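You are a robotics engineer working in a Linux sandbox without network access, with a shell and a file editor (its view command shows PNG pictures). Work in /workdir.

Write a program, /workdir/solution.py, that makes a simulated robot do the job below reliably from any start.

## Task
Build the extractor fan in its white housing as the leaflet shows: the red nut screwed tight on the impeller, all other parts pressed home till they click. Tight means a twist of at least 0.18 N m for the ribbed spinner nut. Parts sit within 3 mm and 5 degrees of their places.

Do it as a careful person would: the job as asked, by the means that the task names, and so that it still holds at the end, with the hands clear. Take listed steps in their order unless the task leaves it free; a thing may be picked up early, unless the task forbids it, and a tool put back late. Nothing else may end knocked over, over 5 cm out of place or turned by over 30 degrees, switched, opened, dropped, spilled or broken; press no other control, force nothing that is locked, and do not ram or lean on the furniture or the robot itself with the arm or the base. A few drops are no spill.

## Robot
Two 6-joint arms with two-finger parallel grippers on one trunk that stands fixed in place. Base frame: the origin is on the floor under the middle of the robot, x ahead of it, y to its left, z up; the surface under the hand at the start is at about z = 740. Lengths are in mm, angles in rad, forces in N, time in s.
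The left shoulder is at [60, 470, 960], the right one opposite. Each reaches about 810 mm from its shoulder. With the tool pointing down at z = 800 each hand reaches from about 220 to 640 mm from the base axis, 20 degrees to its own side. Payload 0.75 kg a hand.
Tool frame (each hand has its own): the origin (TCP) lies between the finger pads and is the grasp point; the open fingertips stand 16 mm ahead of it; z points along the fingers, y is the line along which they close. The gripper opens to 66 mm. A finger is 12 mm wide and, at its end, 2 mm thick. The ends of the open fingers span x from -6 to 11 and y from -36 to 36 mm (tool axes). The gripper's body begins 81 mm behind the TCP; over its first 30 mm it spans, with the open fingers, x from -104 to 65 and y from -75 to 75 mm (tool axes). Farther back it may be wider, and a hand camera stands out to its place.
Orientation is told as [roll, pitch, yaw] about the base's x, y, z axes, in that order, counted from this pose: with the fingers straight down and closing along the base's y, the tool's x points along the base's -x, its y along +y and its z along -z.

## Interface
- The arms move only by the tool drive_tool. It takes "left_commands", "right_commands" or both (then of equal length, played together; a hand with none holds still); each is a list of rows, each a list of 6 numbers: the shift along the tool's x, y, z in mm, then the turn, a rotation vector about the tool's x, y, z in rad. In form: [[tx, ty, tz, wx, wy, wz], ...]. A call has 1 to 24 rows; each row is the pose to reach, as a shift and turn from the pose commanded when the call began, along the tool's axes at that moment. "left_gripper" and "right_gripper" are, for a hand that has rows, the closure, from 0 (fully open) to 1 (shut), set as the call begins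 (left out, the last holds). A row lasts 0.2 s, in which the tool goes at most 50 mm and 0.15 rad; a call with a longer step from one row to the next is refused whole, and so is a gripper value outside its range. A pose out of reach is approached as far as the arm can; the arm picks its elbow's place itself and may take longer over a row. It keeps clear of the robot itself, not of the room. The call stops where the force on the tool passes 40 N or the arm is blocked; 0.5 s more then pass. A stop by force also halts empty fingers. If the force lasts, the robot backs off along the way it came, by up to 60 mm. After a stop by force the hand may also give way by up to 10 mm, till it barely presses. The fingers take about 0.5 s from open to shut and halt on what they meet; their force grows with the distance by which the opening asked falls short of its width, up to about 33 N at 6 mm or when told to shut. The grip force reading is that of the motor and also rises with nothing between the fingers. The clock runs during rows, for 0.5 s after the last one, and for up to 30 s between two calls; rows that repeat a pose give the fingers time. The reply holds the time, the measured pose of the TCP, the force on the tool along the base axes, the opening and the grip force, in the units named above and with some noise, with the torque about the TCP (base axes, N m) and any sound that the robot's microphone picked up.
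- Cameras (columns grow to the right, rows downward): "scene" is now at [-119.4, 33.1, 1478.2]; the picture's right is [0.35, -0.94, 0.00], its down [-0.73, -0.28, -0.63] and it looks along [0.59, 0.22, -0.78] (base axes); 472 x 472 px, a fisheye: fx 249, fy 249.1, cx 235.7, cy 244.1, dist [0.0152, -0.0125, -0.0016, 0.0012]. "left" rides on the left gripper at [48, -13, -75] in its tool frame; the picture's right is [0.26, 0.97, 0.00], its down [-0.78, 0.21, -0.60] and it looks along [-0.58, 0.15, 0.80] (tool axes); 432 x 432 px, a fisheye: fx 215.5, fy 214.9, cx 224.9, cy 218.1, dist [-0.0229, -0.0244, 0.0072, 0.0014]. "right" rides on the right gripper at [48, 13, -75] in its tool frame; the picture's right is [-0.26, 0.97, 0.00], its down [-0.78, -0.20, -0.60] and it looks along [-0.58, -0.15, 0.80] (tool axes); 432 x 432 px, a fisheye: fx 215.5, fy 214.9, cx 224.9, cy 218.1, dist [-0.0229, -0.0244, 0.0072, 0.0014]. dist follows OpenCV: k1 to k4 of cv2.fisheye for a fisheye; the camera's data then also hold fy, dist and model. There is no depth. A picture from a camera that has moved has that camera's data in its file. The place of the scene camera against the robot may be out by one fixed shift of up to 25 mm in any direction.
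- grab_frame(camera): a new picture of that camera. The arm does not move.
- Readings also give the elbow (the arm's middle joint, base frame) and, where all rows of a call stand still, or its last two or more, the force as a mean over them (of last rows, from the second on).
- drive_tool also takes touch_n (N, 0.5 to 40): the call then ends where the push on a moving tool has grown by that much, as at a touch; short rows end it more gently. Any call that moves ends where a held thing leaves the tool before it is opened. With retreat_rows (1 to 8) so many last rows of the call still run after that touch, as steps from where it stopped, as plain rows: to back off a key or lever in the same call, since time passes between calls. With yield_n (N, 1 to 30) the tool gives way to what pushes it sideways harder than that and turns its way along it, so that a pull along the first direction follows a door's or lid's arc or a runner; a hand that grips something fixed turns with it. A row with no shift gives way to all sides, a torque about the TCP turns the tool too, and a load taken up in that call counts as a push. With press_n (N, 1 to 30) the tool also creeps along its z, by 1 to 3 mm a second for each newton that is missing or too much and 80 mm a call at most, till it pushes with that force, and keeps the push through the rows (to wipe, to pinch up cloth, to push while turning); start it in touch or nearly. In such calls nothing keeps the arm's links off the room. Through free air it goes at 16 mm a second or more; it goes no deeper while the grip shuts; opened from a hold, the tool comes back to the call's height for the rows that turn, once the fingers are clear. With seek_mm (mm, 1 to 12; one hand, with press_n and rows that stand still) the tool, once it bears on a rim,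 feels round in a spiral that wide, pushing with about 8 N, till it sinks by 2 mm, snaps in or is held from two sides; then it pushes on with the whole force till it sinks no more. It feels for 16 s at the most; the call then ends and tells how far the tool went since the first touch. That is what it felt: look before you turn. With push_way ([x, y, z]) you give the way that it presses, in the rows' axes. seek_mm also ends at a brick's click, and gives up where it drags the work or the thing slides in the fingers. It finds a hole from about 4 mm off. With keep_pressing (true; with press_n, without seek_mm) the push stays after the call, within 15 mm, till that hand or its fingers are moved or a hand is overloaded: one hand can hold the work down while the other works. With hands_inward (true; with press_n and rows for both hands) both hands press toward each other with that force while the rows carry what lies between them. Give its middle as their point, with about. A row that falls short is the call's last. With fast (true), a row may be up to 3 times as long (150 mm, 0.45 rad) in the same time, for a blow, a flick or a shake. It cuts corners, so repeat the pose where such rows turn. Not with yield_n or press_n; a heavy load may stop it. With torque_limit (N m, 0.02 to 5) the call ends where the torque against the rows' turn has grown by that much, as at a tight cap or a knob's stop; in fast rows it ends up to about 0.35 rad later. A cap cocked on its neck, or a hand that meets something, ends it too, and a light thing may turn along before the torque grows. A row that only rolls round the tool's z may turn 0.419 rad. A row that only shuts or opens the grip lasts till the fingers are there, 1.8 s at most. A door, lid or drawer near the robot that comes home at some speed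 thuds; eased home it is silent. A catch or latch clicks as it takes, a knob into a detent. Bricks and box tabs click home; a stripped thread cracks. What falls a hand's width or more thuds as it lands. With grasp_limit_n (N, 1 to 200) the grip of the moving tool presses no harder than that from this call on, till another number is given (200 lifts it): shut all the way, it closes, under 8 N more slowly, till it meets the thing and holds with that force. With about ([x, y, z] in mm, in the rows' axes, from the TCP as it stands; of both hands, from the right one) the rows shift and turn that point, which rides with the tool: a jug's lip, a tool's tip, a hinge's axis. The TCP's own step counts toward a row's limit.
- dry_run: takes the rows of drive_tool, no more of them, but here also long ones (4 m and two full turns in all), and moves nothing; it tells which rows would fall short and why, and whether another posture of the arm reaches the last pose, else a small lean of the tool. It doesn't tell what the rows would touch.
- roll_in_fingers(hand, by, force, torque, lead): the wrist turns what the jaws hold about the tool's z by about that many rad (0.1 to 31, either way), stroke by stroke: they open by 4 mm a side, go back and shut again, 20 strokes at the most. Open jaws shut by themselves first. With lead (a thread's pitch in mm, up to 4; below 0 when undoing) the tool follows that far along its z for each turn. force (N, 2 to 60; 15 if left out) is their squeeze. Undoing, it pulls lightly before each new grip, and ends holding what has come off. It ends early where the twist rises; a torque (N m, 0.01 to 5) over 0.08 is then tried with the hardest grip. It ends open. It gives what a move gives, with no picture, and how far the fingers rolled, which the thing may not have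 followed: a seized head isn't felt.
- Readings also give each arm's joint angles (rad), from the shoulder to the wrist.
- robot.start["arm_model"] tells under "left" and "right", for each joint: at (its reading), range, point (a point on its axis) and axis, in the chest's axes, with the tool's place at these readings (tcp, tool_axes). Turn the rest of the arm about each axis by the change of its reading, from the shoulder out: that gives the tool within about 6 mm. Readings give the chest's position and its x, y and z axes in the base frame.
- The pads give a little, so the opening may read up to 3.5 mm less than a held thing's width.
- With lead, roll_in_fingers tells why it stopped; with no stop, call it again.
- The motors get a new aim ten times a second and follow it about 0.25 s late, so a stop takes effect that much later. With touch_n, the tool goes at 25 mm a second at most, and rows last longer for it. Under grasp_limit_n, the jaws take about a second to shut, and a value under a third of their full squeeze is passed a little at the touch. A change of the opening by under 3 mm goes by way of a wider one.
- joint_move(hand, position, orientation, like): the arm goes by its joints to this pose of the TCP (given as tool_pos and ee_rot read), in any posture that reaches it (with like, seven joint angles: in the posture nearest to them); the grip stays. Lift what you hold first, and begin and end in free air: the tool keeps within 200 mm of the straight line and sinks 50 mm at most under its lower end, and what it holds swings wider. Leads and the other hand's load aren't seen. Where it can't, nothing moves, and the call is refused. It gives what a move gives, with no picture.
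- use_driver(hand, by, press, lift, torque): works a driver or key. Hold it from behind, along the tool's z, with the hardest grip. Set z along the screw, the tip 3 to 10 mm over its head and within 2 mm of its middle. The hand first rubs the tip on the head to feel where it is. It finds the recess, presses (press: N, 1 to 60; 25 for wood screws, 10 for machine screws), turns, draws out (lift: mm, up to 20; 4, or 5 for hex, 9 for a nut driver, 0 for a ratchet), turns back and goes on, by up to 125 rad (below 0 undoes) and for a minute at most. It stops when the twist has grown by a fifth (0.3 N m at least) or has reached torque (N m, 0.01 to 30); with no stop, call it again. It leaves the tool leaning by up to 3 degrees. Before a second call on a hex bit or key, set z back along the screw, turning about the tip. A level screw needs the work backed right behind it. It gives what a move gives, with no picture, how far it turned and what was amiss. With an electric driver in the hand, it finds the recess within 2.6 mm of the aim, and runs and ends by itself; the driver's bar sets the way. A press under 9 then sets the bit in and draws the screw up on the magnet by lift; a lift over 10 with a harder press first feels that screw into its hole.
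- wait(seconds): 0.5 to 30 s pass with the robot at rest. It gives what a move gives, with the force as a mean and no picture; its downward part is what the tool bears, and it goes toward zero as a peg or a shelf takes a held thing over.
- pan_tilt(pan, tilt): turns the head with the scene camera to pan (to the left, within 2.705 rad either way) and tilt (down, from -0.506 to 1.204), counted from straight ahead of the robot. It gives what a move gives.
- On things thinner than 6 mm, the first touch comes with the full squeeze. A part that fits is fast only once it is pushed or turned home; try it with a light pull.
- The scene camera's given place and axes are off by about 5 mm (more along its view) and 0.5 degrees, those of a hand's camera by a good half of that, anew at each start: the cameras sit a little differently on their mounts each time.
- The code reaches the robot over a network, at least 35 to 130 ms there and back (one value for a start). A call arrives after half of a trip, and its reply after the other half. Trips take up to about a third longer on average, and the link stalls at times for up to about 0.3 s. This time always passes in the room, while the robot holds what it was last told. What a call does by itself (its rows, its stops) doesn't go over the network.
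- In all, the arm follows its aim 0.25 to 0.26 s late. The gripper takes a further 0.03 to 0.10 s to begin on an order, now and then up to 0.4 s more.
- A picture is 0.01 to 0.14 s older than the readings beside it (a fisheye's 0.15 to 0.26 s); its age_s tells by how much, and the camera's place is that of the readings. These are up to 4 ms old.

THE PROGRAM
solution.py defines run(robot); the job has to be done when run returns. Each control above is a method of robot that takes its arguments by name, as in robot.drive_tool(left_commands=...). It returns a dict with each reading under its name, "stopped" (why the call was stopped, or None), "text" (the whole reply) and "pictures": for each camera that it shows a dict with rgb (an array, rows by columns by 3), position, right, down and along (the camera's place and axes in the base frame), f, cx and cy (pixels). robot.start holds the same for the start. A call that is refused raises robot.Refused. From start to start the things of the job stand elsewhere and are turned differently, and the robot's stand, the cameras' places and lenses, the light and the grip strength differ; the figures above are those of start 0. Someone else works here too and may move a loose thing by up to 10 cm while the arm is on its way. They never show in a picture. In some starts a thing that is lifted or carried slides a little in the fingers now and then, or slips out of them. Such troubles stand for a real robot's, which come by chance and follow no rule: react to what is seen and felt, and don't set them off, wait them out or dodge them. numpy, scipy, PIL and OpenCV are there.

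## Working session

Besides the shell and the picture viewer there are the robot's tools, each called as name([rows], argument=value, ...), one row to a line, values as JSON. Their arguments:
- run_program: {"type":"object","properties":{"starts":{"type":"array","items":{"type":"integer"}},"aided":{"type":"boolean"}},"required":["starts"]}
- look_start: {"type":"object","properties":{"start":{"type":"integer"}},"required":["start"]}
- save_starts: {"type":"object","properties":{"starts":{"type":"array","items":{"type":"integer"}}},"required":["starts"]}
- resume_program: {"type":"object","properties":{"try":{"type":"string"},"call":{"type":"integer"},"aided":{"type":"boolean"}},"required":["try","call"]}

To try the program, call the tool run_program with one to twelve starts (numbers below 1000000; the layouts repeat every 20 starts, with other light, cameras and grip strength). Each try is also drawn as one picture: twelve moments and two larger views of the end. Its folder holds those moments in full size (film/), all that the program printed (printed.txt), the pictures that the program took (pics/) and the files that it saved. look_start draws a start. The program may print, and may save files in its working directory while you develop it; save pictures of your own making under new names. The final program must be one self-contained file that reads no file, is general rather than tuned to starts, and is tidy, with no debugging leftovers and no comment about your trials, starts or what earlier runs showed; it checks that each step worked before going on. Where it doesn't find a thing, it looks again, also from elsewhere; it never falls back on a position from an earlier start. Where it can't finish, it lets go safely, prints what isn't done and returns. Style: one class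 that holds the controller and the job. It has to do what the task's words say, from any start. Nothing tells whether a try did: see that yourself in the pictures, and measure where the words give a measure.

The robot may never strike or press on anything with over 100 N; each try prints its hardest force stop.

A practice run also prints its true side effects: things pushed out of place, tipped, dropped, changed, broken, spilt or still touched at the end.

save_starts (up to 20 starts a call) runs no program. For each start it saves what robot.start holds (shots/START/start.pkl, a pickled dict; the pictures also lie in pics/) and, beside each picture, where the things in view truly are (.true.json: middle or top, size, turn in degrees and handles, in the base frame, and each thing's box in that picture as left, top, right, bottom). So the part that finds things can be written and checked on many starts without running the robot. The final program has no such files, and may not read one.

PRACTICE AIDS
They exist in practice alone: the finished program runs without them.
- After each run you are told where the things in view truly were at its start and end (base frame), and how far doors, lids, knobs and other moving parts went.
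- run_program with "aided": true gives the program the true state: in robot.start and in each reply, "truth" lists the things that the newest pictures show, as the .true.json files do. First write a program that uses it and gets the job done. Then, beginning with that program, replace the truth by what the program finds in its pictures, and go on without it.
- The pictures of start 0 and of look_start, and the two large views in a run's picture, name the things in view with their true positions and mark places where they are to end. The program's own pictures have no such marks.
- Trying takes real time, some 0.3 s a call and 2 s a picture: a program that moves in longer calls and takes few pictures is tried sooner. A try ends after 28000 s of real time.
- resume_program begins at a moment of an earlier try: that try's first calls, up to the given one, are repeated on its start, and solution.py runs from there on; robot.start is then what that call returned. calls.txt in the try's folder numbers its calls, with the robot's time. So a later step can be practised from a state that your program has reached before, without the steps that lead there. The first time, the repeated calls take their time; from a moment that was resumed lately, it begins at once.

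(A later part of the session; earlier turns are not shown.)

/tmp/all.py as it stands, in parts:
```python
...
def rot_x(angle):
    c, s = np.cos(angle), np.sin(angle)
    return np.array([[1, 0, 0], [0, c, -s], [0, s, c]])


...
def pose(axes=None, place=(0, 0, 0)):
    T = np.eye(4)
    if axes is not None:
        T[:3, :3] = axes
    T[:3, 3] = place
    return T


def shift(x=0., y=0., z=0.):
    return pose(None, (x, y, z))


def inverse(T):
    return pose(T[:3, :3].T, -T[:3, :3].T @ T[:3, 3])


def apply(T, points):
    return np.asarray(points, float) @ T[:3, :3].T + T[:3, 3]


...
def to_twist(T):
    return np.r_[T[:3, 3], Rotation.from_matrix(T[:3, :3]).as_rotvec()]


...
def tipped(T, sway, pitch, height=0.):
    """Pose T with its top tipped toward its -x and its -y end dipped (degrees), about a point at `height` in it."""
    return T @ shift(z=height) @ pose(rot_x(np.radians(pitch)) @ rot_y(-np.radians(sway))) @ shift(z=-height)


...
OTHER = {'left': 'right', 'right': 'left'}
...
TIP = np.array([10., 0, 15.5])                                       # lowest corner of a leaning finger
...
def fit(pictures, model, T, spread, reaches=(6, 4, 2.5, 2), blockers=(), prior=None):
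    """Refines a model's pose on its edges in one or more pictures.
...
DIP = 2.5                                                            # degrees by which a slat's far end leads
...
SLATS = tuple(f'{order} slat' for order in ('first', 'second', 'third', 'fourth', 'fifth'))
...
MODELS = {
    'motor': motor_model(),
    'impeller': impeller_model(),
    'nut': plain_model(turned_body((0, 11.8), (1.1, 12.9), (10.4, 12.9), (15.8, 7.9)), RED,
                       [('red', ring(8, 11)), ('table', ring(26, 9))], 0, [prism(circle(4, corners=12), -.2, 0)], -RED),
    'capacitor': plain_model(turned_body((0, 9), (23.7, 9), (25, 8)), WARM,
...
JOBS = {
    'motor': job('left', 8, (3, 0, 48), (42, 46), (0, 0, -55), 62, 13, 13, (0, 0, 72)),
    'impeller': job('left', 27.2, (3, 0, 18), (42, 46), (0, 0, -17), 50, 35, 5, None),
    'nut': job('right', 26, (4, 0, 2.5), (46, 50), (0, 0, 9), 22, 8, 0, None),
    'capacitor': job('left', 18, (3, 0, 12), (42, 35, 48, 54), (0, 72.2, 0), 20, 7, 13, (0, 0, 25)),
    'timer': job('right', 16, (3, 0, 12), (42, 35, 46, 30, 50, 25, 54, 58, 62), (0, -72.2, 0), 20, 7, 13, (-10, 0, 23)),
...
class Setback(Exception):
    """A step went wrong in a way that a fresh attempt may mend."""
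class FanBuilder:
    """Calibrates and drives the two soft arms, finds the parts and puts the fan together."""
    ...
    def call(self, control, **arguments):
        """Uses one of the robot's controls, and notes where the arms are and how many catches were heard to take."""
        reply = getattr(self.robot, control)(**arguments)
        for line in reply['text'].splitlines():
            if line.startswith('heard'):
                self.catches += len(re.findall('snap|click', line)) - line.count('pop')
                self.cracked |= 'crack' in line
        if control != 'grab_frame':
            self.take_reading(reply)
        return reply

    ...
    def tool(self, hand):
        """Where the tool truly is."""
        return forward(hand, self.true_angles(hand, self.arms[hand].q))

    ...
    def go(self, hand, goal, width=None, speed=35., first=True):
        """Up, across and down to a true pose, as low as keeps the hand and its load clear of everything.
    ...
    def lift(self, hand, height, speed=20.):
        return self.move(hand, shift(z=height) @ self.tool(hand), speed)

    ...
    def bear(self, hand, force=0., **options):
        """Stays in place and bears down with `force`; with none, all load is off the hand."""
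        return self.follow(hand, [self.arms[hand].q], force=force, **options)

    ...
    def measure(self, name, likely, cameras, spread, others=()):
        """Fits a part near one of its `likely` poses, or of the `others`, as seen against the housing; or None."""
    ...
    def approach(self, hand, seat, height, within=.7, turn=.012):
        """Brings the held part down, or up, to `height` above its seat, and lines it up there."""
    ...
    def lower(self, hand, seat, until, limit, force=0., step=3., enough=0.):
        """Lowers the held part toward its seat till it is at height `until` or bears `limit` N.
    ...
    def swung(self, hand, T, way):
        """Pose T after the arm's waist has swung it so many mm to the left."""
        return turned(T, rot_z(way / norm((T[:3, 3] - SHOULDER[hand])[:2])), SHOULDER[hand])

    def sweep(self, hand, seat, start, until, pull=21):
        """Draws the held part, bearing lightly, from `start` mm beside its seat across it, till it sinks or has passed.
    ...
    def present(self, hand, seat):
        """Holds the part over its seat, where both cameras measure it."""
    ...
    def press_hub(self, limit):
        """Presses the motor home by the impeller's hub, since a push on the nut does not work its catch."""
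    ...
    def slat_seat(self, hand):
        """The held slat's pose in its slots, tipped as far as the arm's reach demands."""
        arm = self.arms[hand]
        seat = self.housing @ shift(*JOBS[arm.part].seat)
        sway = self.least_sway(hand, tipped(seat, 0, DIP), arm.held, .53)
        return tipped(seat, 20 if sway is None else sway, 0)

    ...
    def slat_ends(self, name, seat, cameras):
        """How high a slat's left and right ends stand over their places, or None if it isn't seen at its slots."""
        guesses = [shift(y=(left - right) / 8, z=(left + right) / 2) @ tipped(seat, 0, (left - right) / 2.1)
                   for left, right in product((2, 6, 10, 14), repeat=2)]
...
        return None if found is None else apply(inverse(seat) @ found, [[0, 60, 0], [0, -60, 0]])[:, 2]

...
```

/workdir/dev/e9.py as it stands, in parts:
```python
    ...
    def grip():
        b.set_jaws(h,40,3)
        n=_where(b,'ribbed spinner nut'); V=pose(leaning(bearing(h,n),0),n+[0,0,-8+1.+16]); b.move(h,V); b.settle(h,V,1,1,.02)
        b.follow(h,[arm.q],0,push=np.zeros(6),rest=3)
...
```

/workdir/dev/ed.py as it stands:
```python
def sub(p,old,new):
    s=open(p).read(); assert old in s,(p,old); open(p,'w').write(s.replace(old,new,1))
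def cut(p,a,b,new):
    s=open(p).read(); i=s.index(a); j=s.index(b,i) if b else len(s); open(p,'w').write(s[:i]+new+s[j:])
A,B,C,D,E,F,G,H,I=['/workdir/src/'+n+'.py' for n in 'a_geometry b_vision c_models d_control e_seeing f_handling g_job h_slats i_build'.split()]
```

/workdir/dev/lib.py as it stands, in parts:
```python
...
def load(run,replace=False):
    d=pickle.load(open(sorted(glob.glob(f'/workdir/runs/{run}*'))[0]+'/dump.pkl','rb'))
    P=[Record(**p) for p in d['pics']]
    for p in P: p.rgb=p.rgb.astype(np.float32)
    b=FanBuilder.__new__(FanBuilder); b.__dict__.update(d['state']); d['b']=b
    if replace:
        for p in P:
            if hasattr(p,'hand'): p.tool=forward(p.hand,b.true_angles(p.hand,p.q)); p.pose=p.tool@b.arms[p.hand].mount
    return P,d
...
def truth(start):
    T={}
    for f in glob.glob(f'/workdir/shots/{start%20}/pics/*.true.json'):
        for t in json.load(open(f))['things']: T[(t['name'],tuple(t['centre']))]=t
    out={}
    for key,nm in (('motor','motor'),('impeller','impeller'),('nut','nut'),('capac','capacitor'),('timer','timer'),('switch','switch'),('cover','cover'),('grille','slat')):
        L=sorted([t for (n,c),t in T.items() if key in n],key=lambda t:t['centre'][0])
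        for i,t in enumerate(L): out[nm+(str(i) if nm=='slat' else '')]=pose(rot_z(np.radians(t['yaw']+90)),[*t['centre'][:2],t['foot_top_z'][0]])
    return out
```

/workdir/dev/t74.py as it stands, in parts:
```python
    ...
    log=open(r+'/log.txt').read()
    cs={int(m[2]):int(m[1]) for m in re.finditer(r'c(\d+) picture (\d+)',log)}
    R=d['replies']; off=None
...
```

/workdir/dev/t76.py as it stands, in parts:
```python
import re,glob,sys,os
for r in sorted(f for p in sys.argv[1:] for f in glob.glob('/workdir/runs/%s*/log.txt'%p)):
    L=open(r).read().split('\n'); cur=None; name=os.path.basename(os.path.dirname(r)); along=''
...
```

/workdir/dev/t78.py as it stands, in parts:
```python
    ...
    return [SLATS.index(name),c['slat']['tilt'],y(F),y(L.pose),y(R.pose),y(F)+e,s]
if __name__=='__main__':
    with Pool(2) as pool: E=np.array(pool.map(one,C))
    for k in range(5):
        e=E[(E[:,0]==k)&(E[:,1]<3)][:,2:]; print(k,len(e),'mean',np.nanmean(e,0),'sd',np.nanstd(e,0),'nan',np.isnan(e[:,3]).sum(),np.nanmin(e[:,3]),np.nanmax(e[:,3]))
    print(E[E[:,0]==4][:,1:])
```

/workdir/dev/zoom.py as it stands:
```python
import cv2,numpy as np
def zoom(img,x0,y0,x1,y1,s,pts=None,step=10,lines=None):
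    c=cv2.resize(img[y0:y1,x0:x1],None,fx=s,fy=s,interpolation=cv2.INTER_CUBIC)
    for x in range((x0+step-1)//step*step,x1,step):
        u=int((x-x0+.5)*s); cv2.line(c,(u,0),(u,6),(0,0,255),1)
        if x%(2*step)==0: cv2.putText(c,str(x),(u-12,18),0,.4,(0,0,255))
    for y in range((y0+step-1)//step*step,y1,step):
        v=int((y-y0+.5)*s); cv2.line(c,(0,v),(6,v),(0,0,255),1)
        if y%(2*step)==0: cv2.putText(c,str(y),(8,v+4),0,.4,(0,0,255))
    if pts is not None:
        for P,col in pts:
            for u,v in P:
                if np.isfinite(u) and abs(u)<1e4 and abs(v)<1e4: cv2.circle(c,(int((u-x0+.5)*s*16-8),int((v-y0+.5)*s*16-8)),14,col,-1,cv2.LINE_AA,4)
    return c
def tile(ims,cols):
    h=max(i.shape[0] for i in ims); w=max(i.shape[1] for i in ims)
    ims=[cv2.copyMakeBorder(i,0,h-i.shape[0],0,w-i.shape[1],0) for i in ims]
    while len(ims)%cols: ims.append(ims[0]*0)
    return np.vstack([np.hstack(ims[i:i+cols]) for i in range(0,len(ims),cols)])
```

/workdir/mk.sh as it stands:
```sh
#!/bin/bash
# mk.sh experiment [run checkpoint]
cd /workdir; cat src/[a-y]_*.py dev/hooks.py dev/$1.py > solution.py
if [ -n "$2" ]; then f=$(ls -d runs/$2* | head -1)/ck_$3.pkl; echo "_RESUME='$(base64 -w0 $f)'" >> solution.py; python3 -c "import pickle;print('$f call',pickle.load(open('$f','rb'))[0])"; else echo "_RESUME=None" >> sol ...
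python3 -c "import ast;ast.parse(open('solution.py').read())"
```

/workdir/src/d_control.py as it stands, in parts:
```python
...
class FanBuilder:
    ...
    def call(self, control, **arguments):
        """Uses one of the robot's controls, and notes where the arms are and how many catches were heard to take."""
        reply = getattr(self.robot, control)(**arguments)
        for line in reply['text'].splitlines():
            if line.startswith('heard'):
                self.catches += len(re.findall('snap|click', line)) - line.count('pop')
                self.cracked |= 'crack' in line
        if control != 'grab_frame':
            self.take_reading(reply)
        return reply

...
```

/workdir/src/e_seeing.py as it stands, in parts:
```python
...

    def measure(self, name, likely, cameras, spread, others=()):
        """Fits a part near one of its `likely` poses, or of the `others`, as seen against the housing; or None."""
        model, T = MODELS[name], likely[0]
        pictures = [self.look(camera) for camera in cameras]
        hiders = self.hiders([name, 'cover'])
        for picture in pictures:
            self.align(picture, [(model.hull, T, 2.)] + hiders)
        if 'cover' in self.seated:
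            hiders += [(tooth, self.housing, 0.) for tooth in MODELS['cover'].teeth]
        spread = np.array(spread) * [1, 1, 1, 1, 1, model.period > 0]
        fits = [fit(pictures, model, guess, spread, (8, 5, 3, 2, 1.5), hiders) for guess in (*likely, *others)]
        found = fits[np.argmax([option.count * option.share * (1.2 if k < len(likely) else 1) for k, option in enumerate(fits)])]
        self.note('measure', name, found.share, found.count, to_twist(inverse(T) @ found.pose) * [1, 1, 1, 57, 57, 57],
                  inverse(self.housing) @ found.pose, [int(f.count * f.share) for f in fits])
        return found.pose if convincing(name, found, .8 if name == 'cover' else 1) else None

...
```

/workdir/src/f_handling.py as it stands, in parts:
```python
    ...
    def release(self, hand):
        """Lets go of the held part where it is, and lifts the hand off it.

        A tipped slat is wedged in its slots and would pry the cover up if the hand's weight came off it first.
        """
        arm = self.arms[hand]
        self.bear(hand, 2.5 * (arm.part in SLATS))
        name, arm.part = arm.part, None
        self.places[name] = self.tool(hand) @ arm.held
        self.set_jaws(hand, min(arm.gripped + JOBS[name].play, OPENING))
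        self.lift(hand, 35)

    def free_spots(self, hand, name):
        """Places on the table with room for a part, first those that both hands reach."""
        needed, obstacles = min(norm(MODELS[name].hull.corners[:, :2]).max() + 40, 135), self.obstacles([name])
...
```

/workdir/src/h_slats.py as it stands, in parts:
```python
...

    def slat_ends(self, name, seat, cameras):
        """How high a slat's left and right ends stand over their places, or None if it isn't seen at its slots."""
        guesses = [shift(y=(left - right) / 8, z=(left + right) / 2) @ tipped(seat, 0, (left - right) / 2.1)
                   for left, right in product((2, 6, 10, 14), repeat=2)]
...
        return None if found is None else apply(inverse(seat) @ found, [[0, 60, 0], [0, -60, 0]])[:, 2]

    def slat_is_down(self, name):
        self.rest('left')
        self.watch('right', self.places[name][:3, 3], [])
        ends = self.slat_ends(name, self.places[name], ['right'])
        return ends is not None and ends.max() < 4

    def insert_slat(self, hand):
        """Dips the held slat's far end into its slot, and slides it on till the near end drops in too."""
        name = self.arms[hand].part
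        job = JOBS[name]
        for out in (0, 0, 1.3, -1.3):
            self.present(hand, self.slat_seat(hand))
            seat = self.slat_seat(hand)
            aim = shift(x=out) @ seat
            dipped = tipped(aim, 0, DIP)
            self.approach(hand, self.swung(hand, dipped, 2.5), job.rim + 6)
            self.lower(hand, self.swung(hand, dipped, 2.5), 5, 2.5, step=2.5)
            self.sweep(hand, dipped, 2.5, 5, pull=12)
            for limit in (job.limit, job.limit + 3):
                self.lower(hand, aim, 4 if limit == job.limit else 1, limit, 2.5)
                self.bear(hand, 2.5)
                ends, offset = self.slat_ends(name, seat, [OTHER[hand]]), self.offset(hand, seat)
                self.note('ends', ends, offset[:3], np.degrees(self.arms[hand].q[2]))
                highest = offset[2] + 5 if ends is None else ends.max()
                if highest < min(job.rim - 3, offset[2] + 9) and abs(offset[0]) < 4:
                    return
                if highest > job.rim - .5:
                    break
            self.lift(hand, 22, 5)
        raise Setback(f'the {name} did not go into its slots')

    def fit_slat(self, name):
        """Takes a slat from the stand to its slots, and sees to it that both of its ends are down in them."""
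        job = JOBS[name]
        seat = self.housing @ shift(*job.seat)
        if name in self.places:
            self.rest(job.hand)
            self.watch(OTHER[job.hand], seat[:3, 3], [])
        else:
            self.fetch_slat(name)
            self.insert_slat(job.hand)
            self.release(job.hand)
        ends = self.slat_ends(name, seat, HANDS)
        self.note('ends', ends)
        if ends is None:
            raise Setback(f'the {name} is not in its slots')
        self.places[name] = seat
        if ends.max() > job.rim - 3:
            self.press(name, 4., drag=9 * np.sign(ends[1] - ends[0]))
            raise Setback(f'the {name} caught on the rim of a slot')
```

```bash
cd /workdir/dev && sed -i 's/&(E\[:,1\]<3)/\&(E[:,1]<(3 if k==4 else 30))/' t78.py && OMP_NUM_THREADS=1 OPENBLAS_NUM_THREADS=1 python3 t78.py
```

```text
0 24 mean [-0.63  0.36 -0.6  -0.8  43.04] sd [ 0.39  0.31  0.35  0.57 21.36] nan 2 -1.8210763510778172 0.49319177723832275
1 24 mean [-0.7   0.49 -0.75 -1.08 43.45] sd [ 0.44  0.5   0.38  0.49 26.7 ] nan 2 -2.2551449727227 -0.26551998072179717
2 24 mean [-0.88  0.38 -0.88 -1.14 52.25] sd [ 0.27  0.5   0.27  0.61 29.43] nan 1 -2.6344779024050577 -0.2234669544304213
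3 24 mean [-0.93  0.8  -1.02 -1.4  68.16] sd [ 0.44  0.69  0.37  0.67 19.56] nan 0 -2.7053827436118425 -0.26879670346343865
4 22 mean [ 0.83  1.07 -0.75 -0.85 48.13] sd [ 0.98  0.63  0.65  1.54 35.99] nan 2 -2.684085750719346 2.2735792487290314
[[  1.     0.22   1.71  -1.55  -1.03  20.25]
 [  0.     1.31   1.23   0.2   -1.69  63.48]
 [  4.    -5.81  -0.26  -1.46  -1.31  18.38]
 [  0.    -1.05  -1.1   -1.26  -1.3  118.45]
 [  0.    -0.65   0.82  -0.68   1.6   11.08]
 [  0.     0.94   1.01  -0.6   -1.06 110.4 ]
 [  0.     1.36   1.24  -1.15  -2.14  65.71]
 [  1.     1.29   0.97  -0.39    nan   0.  ]
 [  1.     1.63   1.47   0.15    nan   0.  ]
 [  5.     1.58   2.55   0.94    nan   0.  ]
 [  5.     2.7    2.35  -0.32   2.2   10.08]
 [  0.     1.29   1.29  -0.73  -1.21  70.32]
 [  1.    -0.21   1.49  -0.35  -0.96  56.18]
 [  0.     0.13   1.07   0.46   0.38  24.5 ]
 [  0.    -0.23  -0.25  -0.06   2.27  10.77]
 [  1.     1.28   1.26  -1.43   0.28  10.14]
 [  4.    -0.73   2.05  -0.95  -0.73  23.23]
 [  5.     0.17   0.53  -1.56  -2.58  93.81]
 [  1.     2.26   1.62  -0.91  -1.74  42.05]
 [  1.     1.85   1.65  -0.65  -1.65  88.16]
 [  0.     1.4    1.24  -0.81  -2.35  53.9 ]
 [  1.     0.82   0.73  -1.65  -2.68  88.23]
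 [  1.     2.04   1.64  -0.77   0.79   9.7 ]
 [  0.     1.09   0.89  -1.82  -1.66  82.76]
 [  0.    -1.39   0.94  -1.46  -2.64  46.4 ]
 [  0.     1.45   1.35  -1.38  -2.55  77.72]
 [  6.     1.4    2.    -1.32  -2.6   52.63]
 [  0.     1.5    1.26   0.25   2.25   8.73]]
```

```bash
cd /workdir/dev && cat > t79.py <<'EOF'
from lib import *
from multiprocessing import Pool
def collect():
    cases=[]
    for r in sorted(glob.glob('/workdir/runs/06[2-9]*')):
        if not os.path.exists(r+'/dump.pkl'): continue
        P,d=load(os.path.basename(r)); b=d['b']; log=open(r+'/log.txt').read(); R=d['replies']
        cs={int(m[2]):int(m[1]) for m in re.finditer(r'c(\d+) picture (\d+)',log)}
        gi=[i for i,x in enumerate(R) if x[0]=='grab_frame']
        if not gi or not cs: continue
        off=cs[0]-1-gi[0]
        for m in re.finditer(r'c(\d+) ends (None|\[.*?\]) \[',log):
            p=[p for p in P if cs[p.index]==int(m[1])][0]; name=p.held['left'][0]
            tr=R[int(m[1])-1-off][2].get('truth') or []
            sl=[t for t in tr if 'grille' in t['name'] and abs(t['centre'][0]-580-JOBS[name].seat[0])<8 and t['centre'][2]>830]
            if sl: cases.append(dict(run=os.path.basename(r),c=int(m[1]),pic={k:(v.astype(np.uint8) if k=='rgb' else v) for k,v in vars(p).items()},housing=b.housing,slat=sl[0]))
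    pickle.dump(cases,open('/tmp/endcases.pkl','wb'))
def one(c):
    p=Record(**c['pic']); p.rgb=p.rgb.astype(np.float32); name,held=p.held['left']; T=p.tools['left']@held
    b=FanBuilder.__new__(FanBuilder); seat0=c['housing']@shift(*JOBS[name].seat)
    sway=-np.degrees(to_twist(inverse(seat0)@T)[4]); seat=tipped(seat0,2*round(sway/2),0)
    hiders=[(body,X,1.) for n,X in p.places.items() if n not in(name,'cover') for body in MODELS[n].bodies or [MODELS[n].hull]]+[(t,c['housing'],0.) for t in MODELS['cover'].teeth]
    gy=apply(inverse(held),TIP)[1]; h=apply(inverse(seat)@T,[0,gy,0])[2]
    sp=np.array([.6,1.5,2,.04,.003,.003]); out=[]
    for mode in (0,1):
        if mode==0: gs=[shift(y=(l-r)/8,z=(l+r)/2)@tipped(seat,0,(l-r)/2.1) for l,r in product((2,6,10,14),repeat=2)]
        else:
            base=T@pose(inverse(T)[:3,:3]@seat[:3,:3]); base=shift(*(apply(T,[0,gy,0])-apply(base,[0,gy,0])))@base
            gs=[base@shift(y=gy)@pose(rot_x(np.radians(a)))@shift(y=-gy) for a in (0,-2,2,-4,4,-6,6,-8,8,11,14,17)]
        fits=[fit([p],MODELS[name],g,sp*([1,1,.5,1,1,1] if mode else 1),(8,5,3,2,1.5)[mode:],hiders) for g in gs]
        w=[f.count*f.share*(1.2 if k==0 and not mode else 1) for k,f in enumerate(fits)]; f=fits[np.argmax(w)]
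        e=apply(inverse(seat)@f.pose,[[0,60,0],[0,-60,0]])[:,2]
        out+=[*e,f.share,apply(inverse(seat)@f.pose,[0,gy,0])[2]-h]
    return [SLATS.index(name),c['slat']['foot_top_z'][1]-856+1.5,c['slat']['foot_top_z'][0]-836+1.5,h]+out
if __name__=='__main__':
    if not os.path.exists('/tmp/endcases.pkl'): collect()
    C=pickle.load(open('/tmp/endcases.pkl','rb'))
    with Pool(2) as pool: E=np.array(pool.map(one,C))
    for k in (4,8):
        err=E[:,k:k+2].max(1)-E[:,1]; print(len(E),'err',np.percentile(err,[0,2,10,50,90,98,100]),'share',np.percentile(E[:,k+2],[0,2,10,50]),'dh',np.percentile(E[:,k+3],[0,2,10,50,90,98,100]))
    for c,e in zip(C,E):
        if max(abs(e[4:6].max()-e[1]),abs(e[8:10].max()-e[1]))>2.6 or e[1]>8.5 or e[10]<.4: print(c['run'],c['c'],e)
EOF
OMP_NUM_THREADS=1 OPENBLAS_NUM_THREADS=1 python3 t79.py
```

```text
124 err [-13.92  -5.58  -1.7   -0.31   1.46   9.97  13.39] share [0.47 0.51 0.63 0.72] dh [-12.95  -1.64  -0.93   0.22   1.37  10.76  13.09]
124 err [-4.23 -3.23 -1.88 -0.54  1.11  2.32  3.24] share [0.4  0.46 0.57 0.73] dh [-2.07 -1.61 -1.01  0.04  0.82  1.61  3.08]
062_start28 1156 [ 4.    9.5   1.5   4.25  1.51  9.52  0.69  0.25  1.36 10.09  0.54  0.37]
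062_start35 1159 [ 4.    1.5   1.5   1.65 14.6  14.89  0.64 13.09 -0.38  3.42  0.61 -0.18]
062_start36 1128 [ 4.   10.5   4.5   6.56 14.66 13.55  0.6   7.53  7.35  7.41  0.54  0.82]
062_start38 987 [ 4.    6.5   1.5   3.47  2.6   1.59  0.72 -1.36  3.16  1.68  0.76 -1.03]
062_start43 1201 [ 4.    1.5   1.5   0.9  11.9  12.39  0.63 11.18  0.21  2.25  0.52  0.07]
062_start45 719 [ 0.   10.5   4.5   8.78  9.62  4.42  0.78  0.47  8.73  3.14  0.78 -0.44]
063_start45 764 [1.   9.5  1.5  1.22 1.07 8.64 0.79 0.42 0.98 8.64 0.79 0.34]
063_start45 1010 [ 4.    1.5   1.5   3.18  6.24 13.03  0.63  6.49  2.23  4.74  0.47  0.32]
063_start45 1042 [ 4.   13.5   1.5   8.47  1.63 12.36  0.67 -1.46  2.65 12.49  0.69 -0.88]
063_start45 1048 [ 4.   13.5   1.5   8.27  0.98 12.52  0.67 -1.5   1.41 12.76  0.62 -1.16]
063_start45 1079 [ 4.   13.5   1.5   7.58  4.87 15.42  0.74  2.5   3.59 15.57  0.7   1.92]
063_start52 1122 [ 4.    6.5   1.5   3.72 15.4  15.26  0.7  11.61  2.27  1.    0.52 -2.07]
063_start54 1017 [ 4.    9.5   1.5   2.84  0.62  8.78  0.67 -1.56  0.85  9.44  0.61 -1.3 ]
063_start55 1044 [ 4.    4.5   1.5   1.99 -0.65  1.75  0.59 -1.45 -0.03  1.91  0.61 -1.06]
066_start77 1369 [ 4.   13.5   1.5   7.48  1.75 13.2   0.73 -0.09  1.93 13.35  0.71  0.08]
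066_start77 1400 [ 4.   13.5   1.5   7.25  2.17 13.27  0.7   0.35  1.76 12.89  0.61 -0.04]
066_start80 909 [ 1.    9.5   3.5   7.7   8.22  3.35  0.75  0.14  8.07  3.17  0.77 -0.01]
066_start80 1075 [ 3.   10.5   1.5   5.51  9.5   1.33  0.73  0.01  9.5   0.71  0.78 -0.3 ]
066_start81 1105 [  3.    16.5  -17.5   -0.85   9.49   9.31   0.6   10.26  12.72 -20.     0.43  -0.28]
069_start31 1184 [  4.    13.5   13.5   13.84   0.9    0.88   0.48 -12.95  13.35  14.78   0.59   0.23]
069_start85 1115 [4.   3.5  1.5  3.48 6.06 4.77 0.72 1.95 6.26 4.81 0.8  2.07]
069_start86 1064 [ 4.   14.5   1.5   5.52  0.58  0.51  0.47 -4.96  2.18 15.63  0.5   0.31]
069_start87 1035 [ 4.   14.5   0.5   7.43  2.36 13.76  0.61  0.56  0.9  15.55  0.44  0.71]
069_start88 1090 [ 4.    9.5   4.5   5.67  4.79  9.28  0.63  1.34  1.18 10.21  0.4  -0.03]
```

```bash
cd /workdir/dev && cat > x.py <<'EOF'
from ed import *
sub(D,"""                self.catches += len(re.findall('snap|click', line)) - line.count('pop')
""","""                self.catches = max(self.catches + len(re.findall('snap|click', line)) - line.count('pop'), 0)
""")
sub(E,"def measure(self, name, likely, cameras, spread, others=()):","def measure(self, name, likely, cameras, spread, others=(), reaches=(8, 5, 3, 2, 1.5)):")
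sub(E,"fit(pictures, model, guess, spread, (8, 5, 3, 2, 1.5), hiders) for guess in (*likely","fit(pictures, model, guess, spread, reaches, hiders) for guess in (*likely")
cut(H,"    def slat_ends(","    def slat_is_down",'''    def slat_ends(self, name, seat, cameras):
        """How high a slat's left and right ends stand over their places, or None if it isn't seen at its slots.

        A slat that is still held can only have turned about the grip.
        """
        hand = JOBS[name].hand
        arm = self.arms[hand]
        if arm.part:
            along = apply(inverse(arm.held), TIP)[1]
            pivot = pose(seat[:3, :3], apply(self.tool(hand) @ arm.held, [0, along, 0]))
            guesses = [tipped(pivot, 0, pitch) @ shift(y=-along) for pitch in (*range(-8, 9, 2), 11, 14, 17)]
            found = self.measure(name, guesses, cameras, [.6, 1.5, 1, .04, .003, .003], reaches=(5, 3, 2, 1.5))
        else:
            guesses = [shift(y=(left - right) / 8, z=(left + right) / 2) @ tipped(seat, 0, (left - right) / 2.1)
                       for left, right in product((2, 6, 10, 14), repeat=2)]
            found = self.measure(name, guesses[:1], cameras, [.6, 1.5, 2, .04, .003, .003], guesses[1:])
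        return None if found is None else apply(inverse(seat) @ found, [[0, 60, 0], [0, -60, 0]])[:, 2]

''')
cut(H,"    def insert_slat(","    def fit_slat",'''    def dip_slat(self, hand, seat):
        """Dips the held slat's far end into its slot, and slides it on till the near end drops in too."""
        rim, dipped = JOBS[self.arms[hand].part].rim, tipped(seat, 0, DIP)
        for short in (.4, 2.2):
            start = shift(y=short) @ self.swung(hand, dipped, 2.5)
            self.approach(hand, start, rim + 6)
            on_the_rim = rim - .7 < self.lower(hand, start, 5, 2.5, step=2.5) < rim + 3
            if not on_the_rim:
                break
        self.sweep(hand, dipped, 2.5, 5, pull=12)

    def insert_slat(self, hand):
        """Brings the held slat into its slots, far enough for it to stay there when let go."""
        name = self.arms[hand].part
        job = JOBS[name]
        for out in (0, 0, 1.3, -1.3):
            self.present(hand, self.slat_seat(hand))
            seat = self.slat_seat(hand)
            aim = shift(x=out) @ seat
            self.dip_slat(hand, aim)
            for until, limit in ((4, job.limit), (1, job.limit + 3)):
                self.lower(hand, aim, until, limit, 2.5)
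                self.bear(hand, 2.5)
                ends, offset = self.slat_ends(name, seat, [OTHER[hand]]), self.offset(hand, seat)
                self.note('ends', ends, offset[:3], np.degrees(self.arms[hand].q[2]))
                low, high = (offset[2], offset[2] + 7) if ends is None else sorted(ends)
                if low > -4 and high < job.rim - 2.5 and abs(offset[0]) < 4:
                    return
                if low <= -4 or high > job.rim - .5:
                    break
            self.lift(hand, 22 - min(low, 0), 5)
        raise Setback(f'the {name} did not go into its slots')

''')
sub(G,"""        self.lift(hand, 35)
        if not tight:
""","""        self.lift(hand, 35)
        self.press_hub(10.)
        if not tight or self.catches > 1:
""")
EOF
python3 x.py; cd ..; ./mk.sh e14; cat dev/e19.py dev/e18.py
```

```text
def experiment(b):
    for n in list(JOBS)[:6]: b.done.append(n)
    b.build() if not _RESUME else b.fit_all()
def experiment(b):
    for n in list(JOBS)[3:]: b.done.append(n)
    b.build() if not _RESUME else b.fit_all()
```

```bash
cd /workdir && ./mk.sh e19 && cp -r src bak/src_070
```

```text
(no output)
```

run_program(starts=[86,31,87,81,89,90,91,92], aided=true)

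```text
start 86: the program ran to its end; ended at 619 s after 478 calls; force stops 0; side effects: none; picture: runs/070_start86/film.png
truly, at the start (base frame, mm): fan impeller middle [619.0, 243.0, 753.0], turned -87.0 degrees; fan motor middle [397.0, 56.0, 776.0], turned -114.0 degrees; ribbed spinner nut middle [400.0, -266.0, 748.0], turned -53.0 degrees; capacitor middle [556.0, -420.0, 752.0], turned -97.0 degrees; timer module middle [670.0, -276.0, 752.0], turned -83.0 degrees; switch module middle [603.0, -441.0, 752.0], turned -114.0 degrees; fan cover middle [535.0, -255.0, 761.0], turned -89.0 degrees; grille slat middle [543.0, 369.0, 760.0], turned -80.0 degrees; grille slat middle [571.0, 374.0, 760.0], turned -80.0 degrees; grille slat middle [598.0, 379.0, 760.0], turned -80.0 degrees; grille slat middle [626.0, 384.0, 760.0], turned -80.0 degrees; grille slat middle [654.0, 389.0, 760.0], turned -80.0 degrees
truly, at the end (base frame, mm): fan impeller middle [619.0, 243.0, 753.0], turned -87.0 degrees; fan motor middle [397.0, 56.0, 776.0], turned -114.0 degrees; ribbed spinner nut middle [400.0, -266.0, 748.0], turned -53.0 degrees; capacitor middle [556.0, -420.0, 752.0], turned -97.0 degrees; timer module middle [670.0, -276.0, 752.0], turned -83.0 degrees; switch module middle [603.0, -441.0, 752.0], turned -114.0 degrees; fan cover middle [580.0, 0.0, 827.0], turned -90.0 degrees; grille slat middle [618.0, 0.0, 846.0], turned -90.0 degrees; grille slat middle [599.0, 0.0, 846.0], turned -90.0 degrees; grille slat middle [580.0, 0.0, 846.0], turned -90.0 degrees; grille slat middle [561.0, 0.0, 846.0], turned -90.0 degrees; grille slat middle [542.0, 0.0, 846.0], turned -90.0 degrees; slat stand middle [599.0, 380.0, 748.0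], turned -81.0 degrees
The fan is built.

start 31: the program ran to its end; ended at 629 s after 467 calls; force stops 0; side effects: none; picture: runs/070_start31/film.png
truly, at the start (base frame, mm): fan impeller middle [616.0, 177.0, 753.0], turned -109.0 degrees; fan motor middle [416.0, 152.0, 776.0], turned -114.0 degrees; ribbed spinner nut middle [414.0, -354.0, 748.0], turned -85.0 degrees; timer module middle [746.0, -309.0, 752.0], turned -121.0 degrees; switch module middle [678.0, -299.0, 752.0], turned -101.0 degrees; fan cover middle [513.0, -229.0, 761.0], turned -90.0 degrees; grille slat middle [397.0, 332.0, 760.0], turned -93.0 degrees; grille slat middle [425.0, 330.0, 760.0], turned -93.0 degrees; grille slat middle [453.0, 329.0, 760.0], turned -93.0 degrees; grille slat middle [481.0, 327.0, 760.0], turned -93.0 degrees; grille slat middle [509.0, 326.0, 760.0], turned -93.0 degrees; slat stand middle [453.0, 329.0, 748.0], turned -93.0 degrees
truly, at the end (base frame, mm): fan impeller middle [616.0, 177.0, 753.0], turned -109.0 degrees; fan motor middle [416.0, 152.0, 776.0], turned -114.0 degrees; ribbed spinner nut middle [414.0, -354.0, 748.0], turned -85.0 degrees; capacitor middle [550.0, -361.0, 752.0], turned -108.0 degrees; timer module middle [746.0, -309.0, 752.0], turned -121.0 degrees; switch module middle [678.0, -299.0, 752.0], turned -101.0 degrees; fan cover middle [580.0, 0.0, 827.0], turned -90.0 degrees; grille slat middle [618.0, 0.0, 846.0], turned -90.0 degrees; grille slat middle [599.0, 0.0, 846.0], turned -90.0 degrees; grille slat middle [580.0, 0.0, 846.0], turned -90.0 degrees; grille slat middle [561.0, 0.0, 846.0], turned -90.0 degrees; grille slat middle [542.0, 0.0, 846.0], turned -90.0 degrees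; slat stand middle [448.0, 329.0, 748.0], turned -93.0 degrees
The fan is built.

start 87: the program ran to its end; ended at 779 s after 604 calls; force stops 0; side effects: none; picture: runs/070_start87/film.png
truly, at the start (base frame, mm): fan impeller middle [634.0, 221.0, 753.0], turned -95.0 degrees; fan motor middle [489.0, 127.0, 776.0], turned -55.0 degrees; ribbed spinner nut middle [434.0, -409.0, 748.0], turned -57.0 degrees; timer module middle [681.0, -298.0, 752.0], turned -94.0 degrees; switch module middle [722.0, -343.0, 752.0], turned -117.0 degrees; fan cover middle [537.0, -240.0, 761.0], turned -84.0 degrees; grille slat middle [408.0, 335.0, 760.0], turned -77.0 degrees; grille slat middle [435.0, 342.0, 760.0], turned -77.0 degrees; grille slat middle [462.0, 348.0, 760.0], turned -77.0 degrees; grille slat middle [489.0, 354.0, 760.0], turned -77.0 degrees; grille slat middle [517.0, 360.0, 760.0], turned -77.0 degrees; slat stand middle [462.0, 348.0, 748.0], turned -77.0 degrees
truly, at the end (base frame, mm): fan impeller middle [634.0, 221.0, 753.0], turned -95.0 degrees; fan motor middle [489.0, 127.0, 776.0], turned -55.0 degrees; ribbed spinner nut middle [434.0, -409.0, 748.0], turned -57.0 degrees; capacitor middle [608.0, -407.0, 752.0], turned -89.0 degrees; timer module middle [681.0, -298.0, 752.0], turned -94.0 degrees; switch module middle [722.0, -343.0, 752.0], turned -117.0 degrees; fan cover middle [580.0, 0.0, 827.0], turned -90.0 degrees; grille slat middle [618.0, 0.0, 846.0], turned -90.0 degrees; grille slat middle [599.0, 0.0, 846.0], turned -90.0 degrees; grille slat middle [580.0, 0.0, 846.0], turned -90.0 degrees; grille slat middle [561.0, 0.0, 846.0], turned -90.0 degrees; grille slat middle [542.0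, 0.0, 846.0], turned -90.0 degrees; slat stand middle [462.0, 348.0, 748.0], turned -77.0 degrees
The fan is built.

start 81: the program ran to its end; ended at 676 s after 517 calls; force stops 0; side effects: none; picture: runs/070_start81/film.png
truly, at the start (base frame, mm): fan impeller middle [639.0, 191.0, 753.0], turned -70.0 degrees; fan motor middle [539.0, 215.0, 776.0], turned -96.0 degrees; timer module middle [642.0, -398.0, 752.0], turned -55.0 degrees; switch module middle [712.0, -400.0, 752.0], turned -75.0 degrees; fan cover middle [529.0, -256.0, 761.0], turned -95.0 degrees; grille slat middle [536.0, 336.0, 760.0], turned -63.0 degrees; grille slat middle [561.0, 349.0, 760.0], turned -63.0 degrees; grille slat middle [586.0, 361.0, 760.0], turned -63.0 degrees; grille slat middle [610.0, 374.0, 760.0], turned -63.0 degrees; grille slat middle [635.0, 387.0, 760.0], turned -63.0 degrees; slat stand middle [586.0, 361.0, 748.0], turned -63.0 degrees
truly, at the end (base frame, mm): fan impeller middle [639.0, 191.0, 753.0], turned -70.0 degrees; fan motor middle [539.0, 215.0, 776.0], turned -96.0 degrees; ribbed spinner nut middle [489.0, -428.0, 748.0], turned -105.0 degrees; capacitor middle [532.0, -409.0, 752.0], turned -66.0 degrees; timer module middle [642.0, -398.0, 752.0], turned -55.0 degrees; switch module middle [712.0, -400.0, 752.0], turned -75.0 degrees; fan cover middle [580.0, 0.0, 827.0], turned -90.0 degrees; grille slat middle [618.0, 0.0, 846.0], turned -90.0 degrees; grille slat middle [599.0, 0.0, 846.0], turned -90.0 degrees; grille slat middle [580.0, 0.0, 846.0], turned -90.0 degrees; grille slat middle [561.0, 0.0, 846.0], turned -90.0 degrees; grille slat middle [542.0, 0.0, 846.0], turned -90.0 degrees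; slat stand middle [588.0, 362.0, 748.0], turned -65.0 degrees
The fan is built.

start 89: the program ran to its end; ended at 500 s after 399 calls; force stops 0; side effects: none; picture: runs/070_start89/film.png
truly, at the start (base frame, mm): fan impeller middle [620.0, 240.0, 753.0], turned -80.0 degrees; fan motor middle [513.0, 134.0, 776.0], turned -71.0 degrees; ribbed spinner nut middle [397.0, -253.0, 748.0], turned -79.0 degrees; capacitor middle [516.0, -436.0, 752.0], turned -98.0 degrees; switch module middle [717.0, -394.0, 752.0], turned -102.0 degrees; fan cover middle [588.0, -231.0, 761.0], turned -68.0 degrees; grille slat middle [565.0, 393.0, 760.0], turned -99.0 degrees; grille slat middle [593.0, 389.0, 760.0], turned -99.0 degrees; grille slat middle [620.0, 384.0, 760.0], turned -99.0 degrees; grille slat middle [648.0, 379.0, 760.0], turned -99.0 degrees; grille slat middle [675.0, 375.0, 760.0], turned -99.0 degrees
truly, at the end (base frame, mm): fan impeller middle [620.0, 240.0, 753.0], turned -80.0 degrees; fan motor middle [513.0, 134.0, 776.0], turned -71.0 degrees; ribbed spinner nut middle [397.0, -253.0, 748.0], turned -79.0 degrees; capacitor middle [516.0, -436.0, 752.0], turned -98.0 degrees; switch module middle [717.0, -394.0, 752.0], turned -102.0 degrees; fan cover middle [580.0, 0.0, 827.0], turned -90.0 degrees; grille slat middle [614.0, 546.0, 742.0], turned -130.0 degrees; grille slat middle [592.0, 389.0, 760.0], turned -99.0 degrees; grille slat middle [619.0, 384.0, 760.0], turned -99.0 degrees; grille slat middle [647.0, 379.0, 760.0], turned -99.0 degrees; grille slat middle [675.0, 375.0, 760.0], turned -99.0 degrees; slat stand middle [619.0, 384.0, 748.0], turned -99.0 degrees
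Trying again: the first slat slipped out of the fingers.
Trying again: the first slat did not click home.
Trying again: the first slat did not click home.
Trying again: the first slat did not click home.
Stopped: the first slat did not click home. Not done: first slat, second slat, third slat, fourth slat, fifth slat

start 90: the program ran to its end; ended at 570 s after 412 calls; force stops 0; side effects: none; picture: runs/070_start90/film.png
truly, at the start (base frame, mm): fan impeller middle [641.0, 214.0, 753.0], turned -91.0 degrees; fan motor middle [539.0, 224.0, 776.0], turned -73.0 degrees; ribbed spinner nut middle [601.0, -440.0, 748.0], turned -75.0 degrees; timer module middle [601.0, -375.0, 752.0], turned -90.0 degrees; switch module middle [726.0, -370.0, 752.0], turned -123.0 degrees; fan cover middle [552.0, -248.0, 761.0], turned -93.0 degrees; grille slat middle [426.0, 335.0, 760.0], turned -67.0 degrees; grille slat middle [452.0, 346.0, 760.0], turned -67.0 degrees; grille slat middle [477.0, 357.0, 760.0], turned -67.0 degrees; grille slat middle [503.0, 368.0, 760.0], turned -67.0 degrees; grille slat middle [529.0, 379.0, 760.0], turned -67.0 degrees; slat stand middle [477.0, 357.0, 748.0], turned -67.0 degrees
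truly, at the end (base frame, mm): fan impeller middle [641.0, 214.0, 753.0], turned -91.0 degrees; fan motor middle [539.0, 224.0, 776.0], turned -73.0 degrees; capacitor middle [438.0, -391.0, 752.0], turned -72.0 degrees; timer module middle [601.0, -375.0, 752.0], turned -90.0 degrees; switch module middle [726.0, -370.0, 752.0], turned -123.0 degrees; fan cover middle [580.0, 0.0, 827.0], turned -90.0 degrees; grille slat middle [618.0, 0.0, 846.0], turned -90.0 degrees; grille slat middle [599.0, 0.0, 846.0], turned -90.0 degrees; grille slat middle [580.0, 0.0, 846.0], turned -90.0 degrees; grille slat middle [692.0, 84.0, 742.0], turned -58.0 degrees; grille slat middle [527.0, 378.0, 760.0], turned -67.0 degrees; slat stand middle [475.0, 356.0, 748.0], turned -67.0 degrees
Trying again: the fourth slat slipped out of the fingers.
Trying again: the fourth slat caught on the rim of a slot.
Trying again: the fourth slat caught on the rim of a slot.
Trying again: the fourth slat is not in its slots.
Stopped: the fourth slat caught on the rim of a slot. Not done: fourth slat, fifth slat

start 91: the program ran to its end; ended at 944 s after 772 calls; force stops 0; side effects: none; picture: runs/070_start91/film.png
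truly, at the start (base frame, mm): fan impeller middle [616.0, 177.0, 753.0], turned -109.0 degrees; fan motor middle [416.0, 152.0, 776.0], turned -114.0 degrees; ribbed spinner nut middle [414.0, -354.0, 748.0], turned -85.0 degrees; capacitor middle [550.0, -361.0, 752.0], turned -108.0 degrees; timer module middle [746.0, -309.0, 752.0], turned -121.0 degrees; switch module middle [678.0, -299.0, 752.0], turned -101.0 degrees; fan cover middle [513.0, -229.0, 761.0], turned -90.0 degrees; grille slat middle [397.0, 332.0, 760.0], turned -93.0 degrees; grille slat middle [425.0, 330.0, 760.0], turned -93.0 degrees; grille slat middle [453.0, 329.0, 760.0], turned -93.0 degrees; grille slat middle [481.0, 327.0, 760.0], turned -93.0 degrees; grille slat middle [509.0, 326.0, 760.0], turned -93.0 degrees; slat stand middle [453.0, 329.0, 748.0], turned -93.0 degrees
truly, at the end (base frame, mm): fan impeller middle [616.0, 177.0, 753.0], turned -109.0 degrees; fan motor middle [416.0, 152.0, 776.0], turned -114.0 degrees; ribbed spinner nut middle [414.0, -354.0, 748.0], turned -85.0 degrees; capacitor middle [550.0, -361.0, 752.0], turned -108.0 degrees; timer module middle [746.0, -309.0, 752.0], turned -121.0 degrees; switch module middle [678.0, -299.0, 752.0], turned -101.0 degrees; fan cover middle [580.0, 0.0, 827.0], turned -90.0 degrees; grille slat middle [618.0, 0.0, 846.0], turned -90.0 degrees; grille slat middle [599.0, 0.0, 846.0], turned -90.0 degrees; grille slat middle [580.0, 0.0, 846.0], turned -90.0 degrees; grille slat middle [561.0, 0.0, 846.0], turned -90.0 degrees; grille slat middle [542.0, 0.0, 846.0], turned -90.0 degrees; slat stand middle [451.0, 329.0, 748.0], turned -93.0 degrees
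Trying again: the fifth slat did not go into its slots.
The fan is built.

start 92: the program ran to its end; ended at 642 s after 475 calls; force stops 0; side effects: none; picture: runs/070_start92/film.png
truly, at the start (base frame, mm): fan impeller middle [603.0, 180.0, 753.0], turned -101.0 degrees; fan motor middle [386.0, 78.0, 776.0], turned -100.0 degrees; ribbed spinner nut middle [395.0, -245.0, 748.0], turned -118.0 degrees; capacitor middle [436.0, -382.0, 752.0], turned -112.0 degrees; timer module middle [724.0, -338.0, 752.0], turned -97.0 degrees; switch module middle [684.0, -419.0, 752.0], turned -94.0 degrees; fan cover middle [550.0, -216.0, 761.0], turned -85.0 degrees; grille slat middle [482.0, 368.0, 760.0], turned -111.0 degrees; grille slat middle [508.0, 358.0, 760.0], turned -111.0 degrees; grille slat middle [534.0, 348.0, 760.0], turned -111.0 degrees; grille slat middle [560.0, 338.0, 760.0], turned -111.0 degrees; grille slat middle [586.0, 327.0, 760.0], turned -111.0 degrees; slat stand middle [534.0, 348.0, 748.0], turned -111.0 degrees
truly, at the end (base frame, mm): fan impeller middle [603.0, 180.0, 753.0], turned -101.0 degrees; fan motor middle [386.0, 78.0, 776.0], turned -100.0 degrees; ribbed spinner nut middle [395.0, -245.0, 748.0], turned -118.0 degrees; capacitor middle [436.0, -382.0, 752.0], turned -112.0 degrees; timer module middle [724.0, -338.0, 752.0], turned -97.0 degrees; fan cover middle [580.0, 0.0, 827.0], turned -90.0 degrees; grille slat middle [618.0, 0.0, 846.0], turned -90.0 degrees; grille slat middle [599.0, 0.0, 846.0], turned -90.0 degrees; grille slat middle [580.0, 0.0, 846.0], turned -90.0 degrees; grille slat middle [561.0, 0.0, 846.0], turned -90.0 degrees; grille slat middle [542.0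, 0.0, 846.0], turned -90.0 degrees; slat stand middle [532.0, 348.0, 748.0], turned -111.0 degrees
The fan is built.
```

```bash
cd /workdir && for s in 89 90; do grep -B12 -A12 "slipped out" runs/070_start$s/log.txt | grep -v -E "picture|align|watch" | cut -c1-190 | tail -16; echo; done; cd dev; python3 t76.py 070 | sed 's/| low None //' | grep -E "fif|N|t[2-9][0-9]"
```

```text
   truth cover 580 0 827 y-90 t0
188.2 c127 near stand 0.70 475 0.01 T[619.  391.  740.5   0.   -0.   -9.1]
191.0 c130 near stand 0.55 371 0.57 T[619.2 390.9 740.6  -0.   -0.   -9.2]
193.7 c133 near stand 0.58 217 0.84 T[619.3 391.2 740.7  -0.    0.   -9.2]
195.0 c134 settled left 1 [-0.11 -0.3  -0.94 -0.11 -0.15 -0.27]
197.4 c136 gripped first slat 3.80 [ -4.17  -0.    63.46 -88.88 -88.88  53.41] True
199.9 c138 go left 30.21 25.88 T[617.3  63.7 887.8  90.2  85.6 -47.9]
   c140 !! stopped in row 3 (left hand): the held thing left the tool; the commanded pose is now the measured one
203.2 c140 Setback the first slat slipped out of the fingers
203.2 c140 go left 116.20 0.00 T[400.  330.  980.   29.5 167.5  -2.6]
208.5 c142 go right 27.18 0.00 T[572.2 -22.9 895.3 -58.  140.   15.5]
   truth slat 592 389 760 y-99 t0; slat 614 546 742 y-130 t90; slat 619 384 760 y-99 t0; slat 647 379 760 y-99 t0; slat stand 619 384 748 y-99 t0
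214.5 c148 measure first slat 0.48 79 [-0.01 -0.4   0.72 -0.12  0.    0.01] T[38.  -0.4 31.7 -0.1  0.   0. ] [37, 19, 17, 11, 23, 20, 10, 14, 16, 19, 21, 21, 14, 16, 17, 19]
214.5 c148 ends [2.6  2.85]
217.0 c149 checkpoint firstin
217.0 c149 go right 22.79 0.92 T[618.4   3.8 896.9 -43.6 118.8  22.7]

454.9 c322 near stand 0.81 308 0.01 T[477.2 357.6 739.4   0.   -0.   22.7]
457.9 c325 near stand 0.61 387 1.21 T[477.1 357.9 739.6   0.   -0.   22.7]
460.6 c328 near stand 0.62 368 0.20 T[477.1 357.8 739.8   0.   -0.   22.7]
462.0 c329 settled left 1 [-0.47  0.14 -0.69 -0.05 -0.09  0.15]
464.4 c331 gripped fourth slat 3.80 [ 11.79  -0.    33.44 -88.88 -88.88  53.41] True
467.2 c333 go right 33.92 0.00 T[ 400.  -330.   980.   -29.5  167.5    2.6]
470.7 c334 go left 28.25 24.28 T[561.6  22.6 888.2  89.5  89.2 -53.8]
   c336 !! stopped in row 17 (left hand): the held thing left the tool; the commanded pose is now the measured one
476.6 c336 Setback the fourth slat slipped out of the fingers
476.6 c336 go left 21.81 0.00 T[400.  330.  980.   29.5 167.5  -2.6]
481.4 c338 go right 24.50 0.00 T[514.5 -33.7 892.9 -58.  140.   15.5]
   truth slat 692 84 742 y-58 t90; slat stand 475 356 748 y-67 t0
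487.9 c344 measure fourth slat 0.48 96 [ 0.46 -2.35  9.46  0.29  0.01 -0.01] T[-18.5  -2.4  40.5   0.3   0.   -0. ] [29, 17, 19, 23, 12, 45, 40, 25, 21, 40, 38, 26, 33, 34, 41, 25]
487.9 c344 ends [11.77 11.16]
487.9 c344 go right 16.07 0.00 T[559.3  -3.4 897.2 -46.5 118.   24.2]
493.3 c347 settled right 1 [ 0.3   0.42  0.2  -0.17 -0.26 -0.28]

07031 fif421 al 20. | sw 5 | ey+1.4 (-0 7 z3.5 0,848,t2) (4 3 0,847,t0)
07081 fif473 al 21. | sw 4 | ey+0.0 (2 2 z4.0 0,849,t2) (3 4 0,847,t0)
07086 fif407 al 44. | sw 12 11 11 10 5 | ey-0.1 (3 14 z4.2 -1,852,t6)
07086 fif435 al 44. | sw 4 | ey+1.9 snap (2 3 z1.9 0,846,t0) (3 3 0,846,t0)
07087 fif461 al 20. | sw 8 8 8 8 8 | ey+1.2 (2 15 z7.5 -6,852,t6)
07087 fif495 al 20. | sw 12 11 8 8 8 | ey+1.1 (2 15 z7.9 -4,852,t6)
07087 fif523 al 20. | sw 15 15 15 15 15 | ey+0.8 (9 16 z11.9 -7,855,t3)
07087 fif556 al 20. | sw 4 | ey+1.6 snap (6 3 z3.8 0,846,t0) (3 3 0,846,t0)
07091 fif466 al 20. | sw 14 14 14 14 12 | ey+0.7 (2 13 z7.7 -3,852,t6)
07091 fif507 al 20. | sw 14 14 14 14 13 | ey+0.3 (2 14 z7.7 -2,852,t6)
07091 fif543 al 20. | sw 14 14 14 14 14 | ey+0.7 (14 15 z14.1 -1,858,t0)
07091 fif576 al 20. | sw 7 7 7 7 7 | ey-0.4 (12 3 z6.7 1,852,t5) (12 2 z6.9 1,852,t5)
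07091 fif612 al 20. | sw 14 14 13 13 13 | ey+2.7 (1 13 z7.3 -2,852,t6)
07091 fif650 al 20. | sw 14 14 14 14 13 | ey+0.9 (3 14 z7.9 -1,852,t5)
07091 fif688 al 20. | sw 17 15 14 14 14 | ey+0.3 (2 14 z8.2 -3,852,t5)
07091 fif724 al 20. | sw 4 | ey+0.9 snap (N z2.9 0,846,t1) (4 1 0,846,t0)
07092 fif431 al 22. | sw 5 | ey+0.6 snap (4 4 z0.9 1,846,t0) (4 3 0,846,t0)
```

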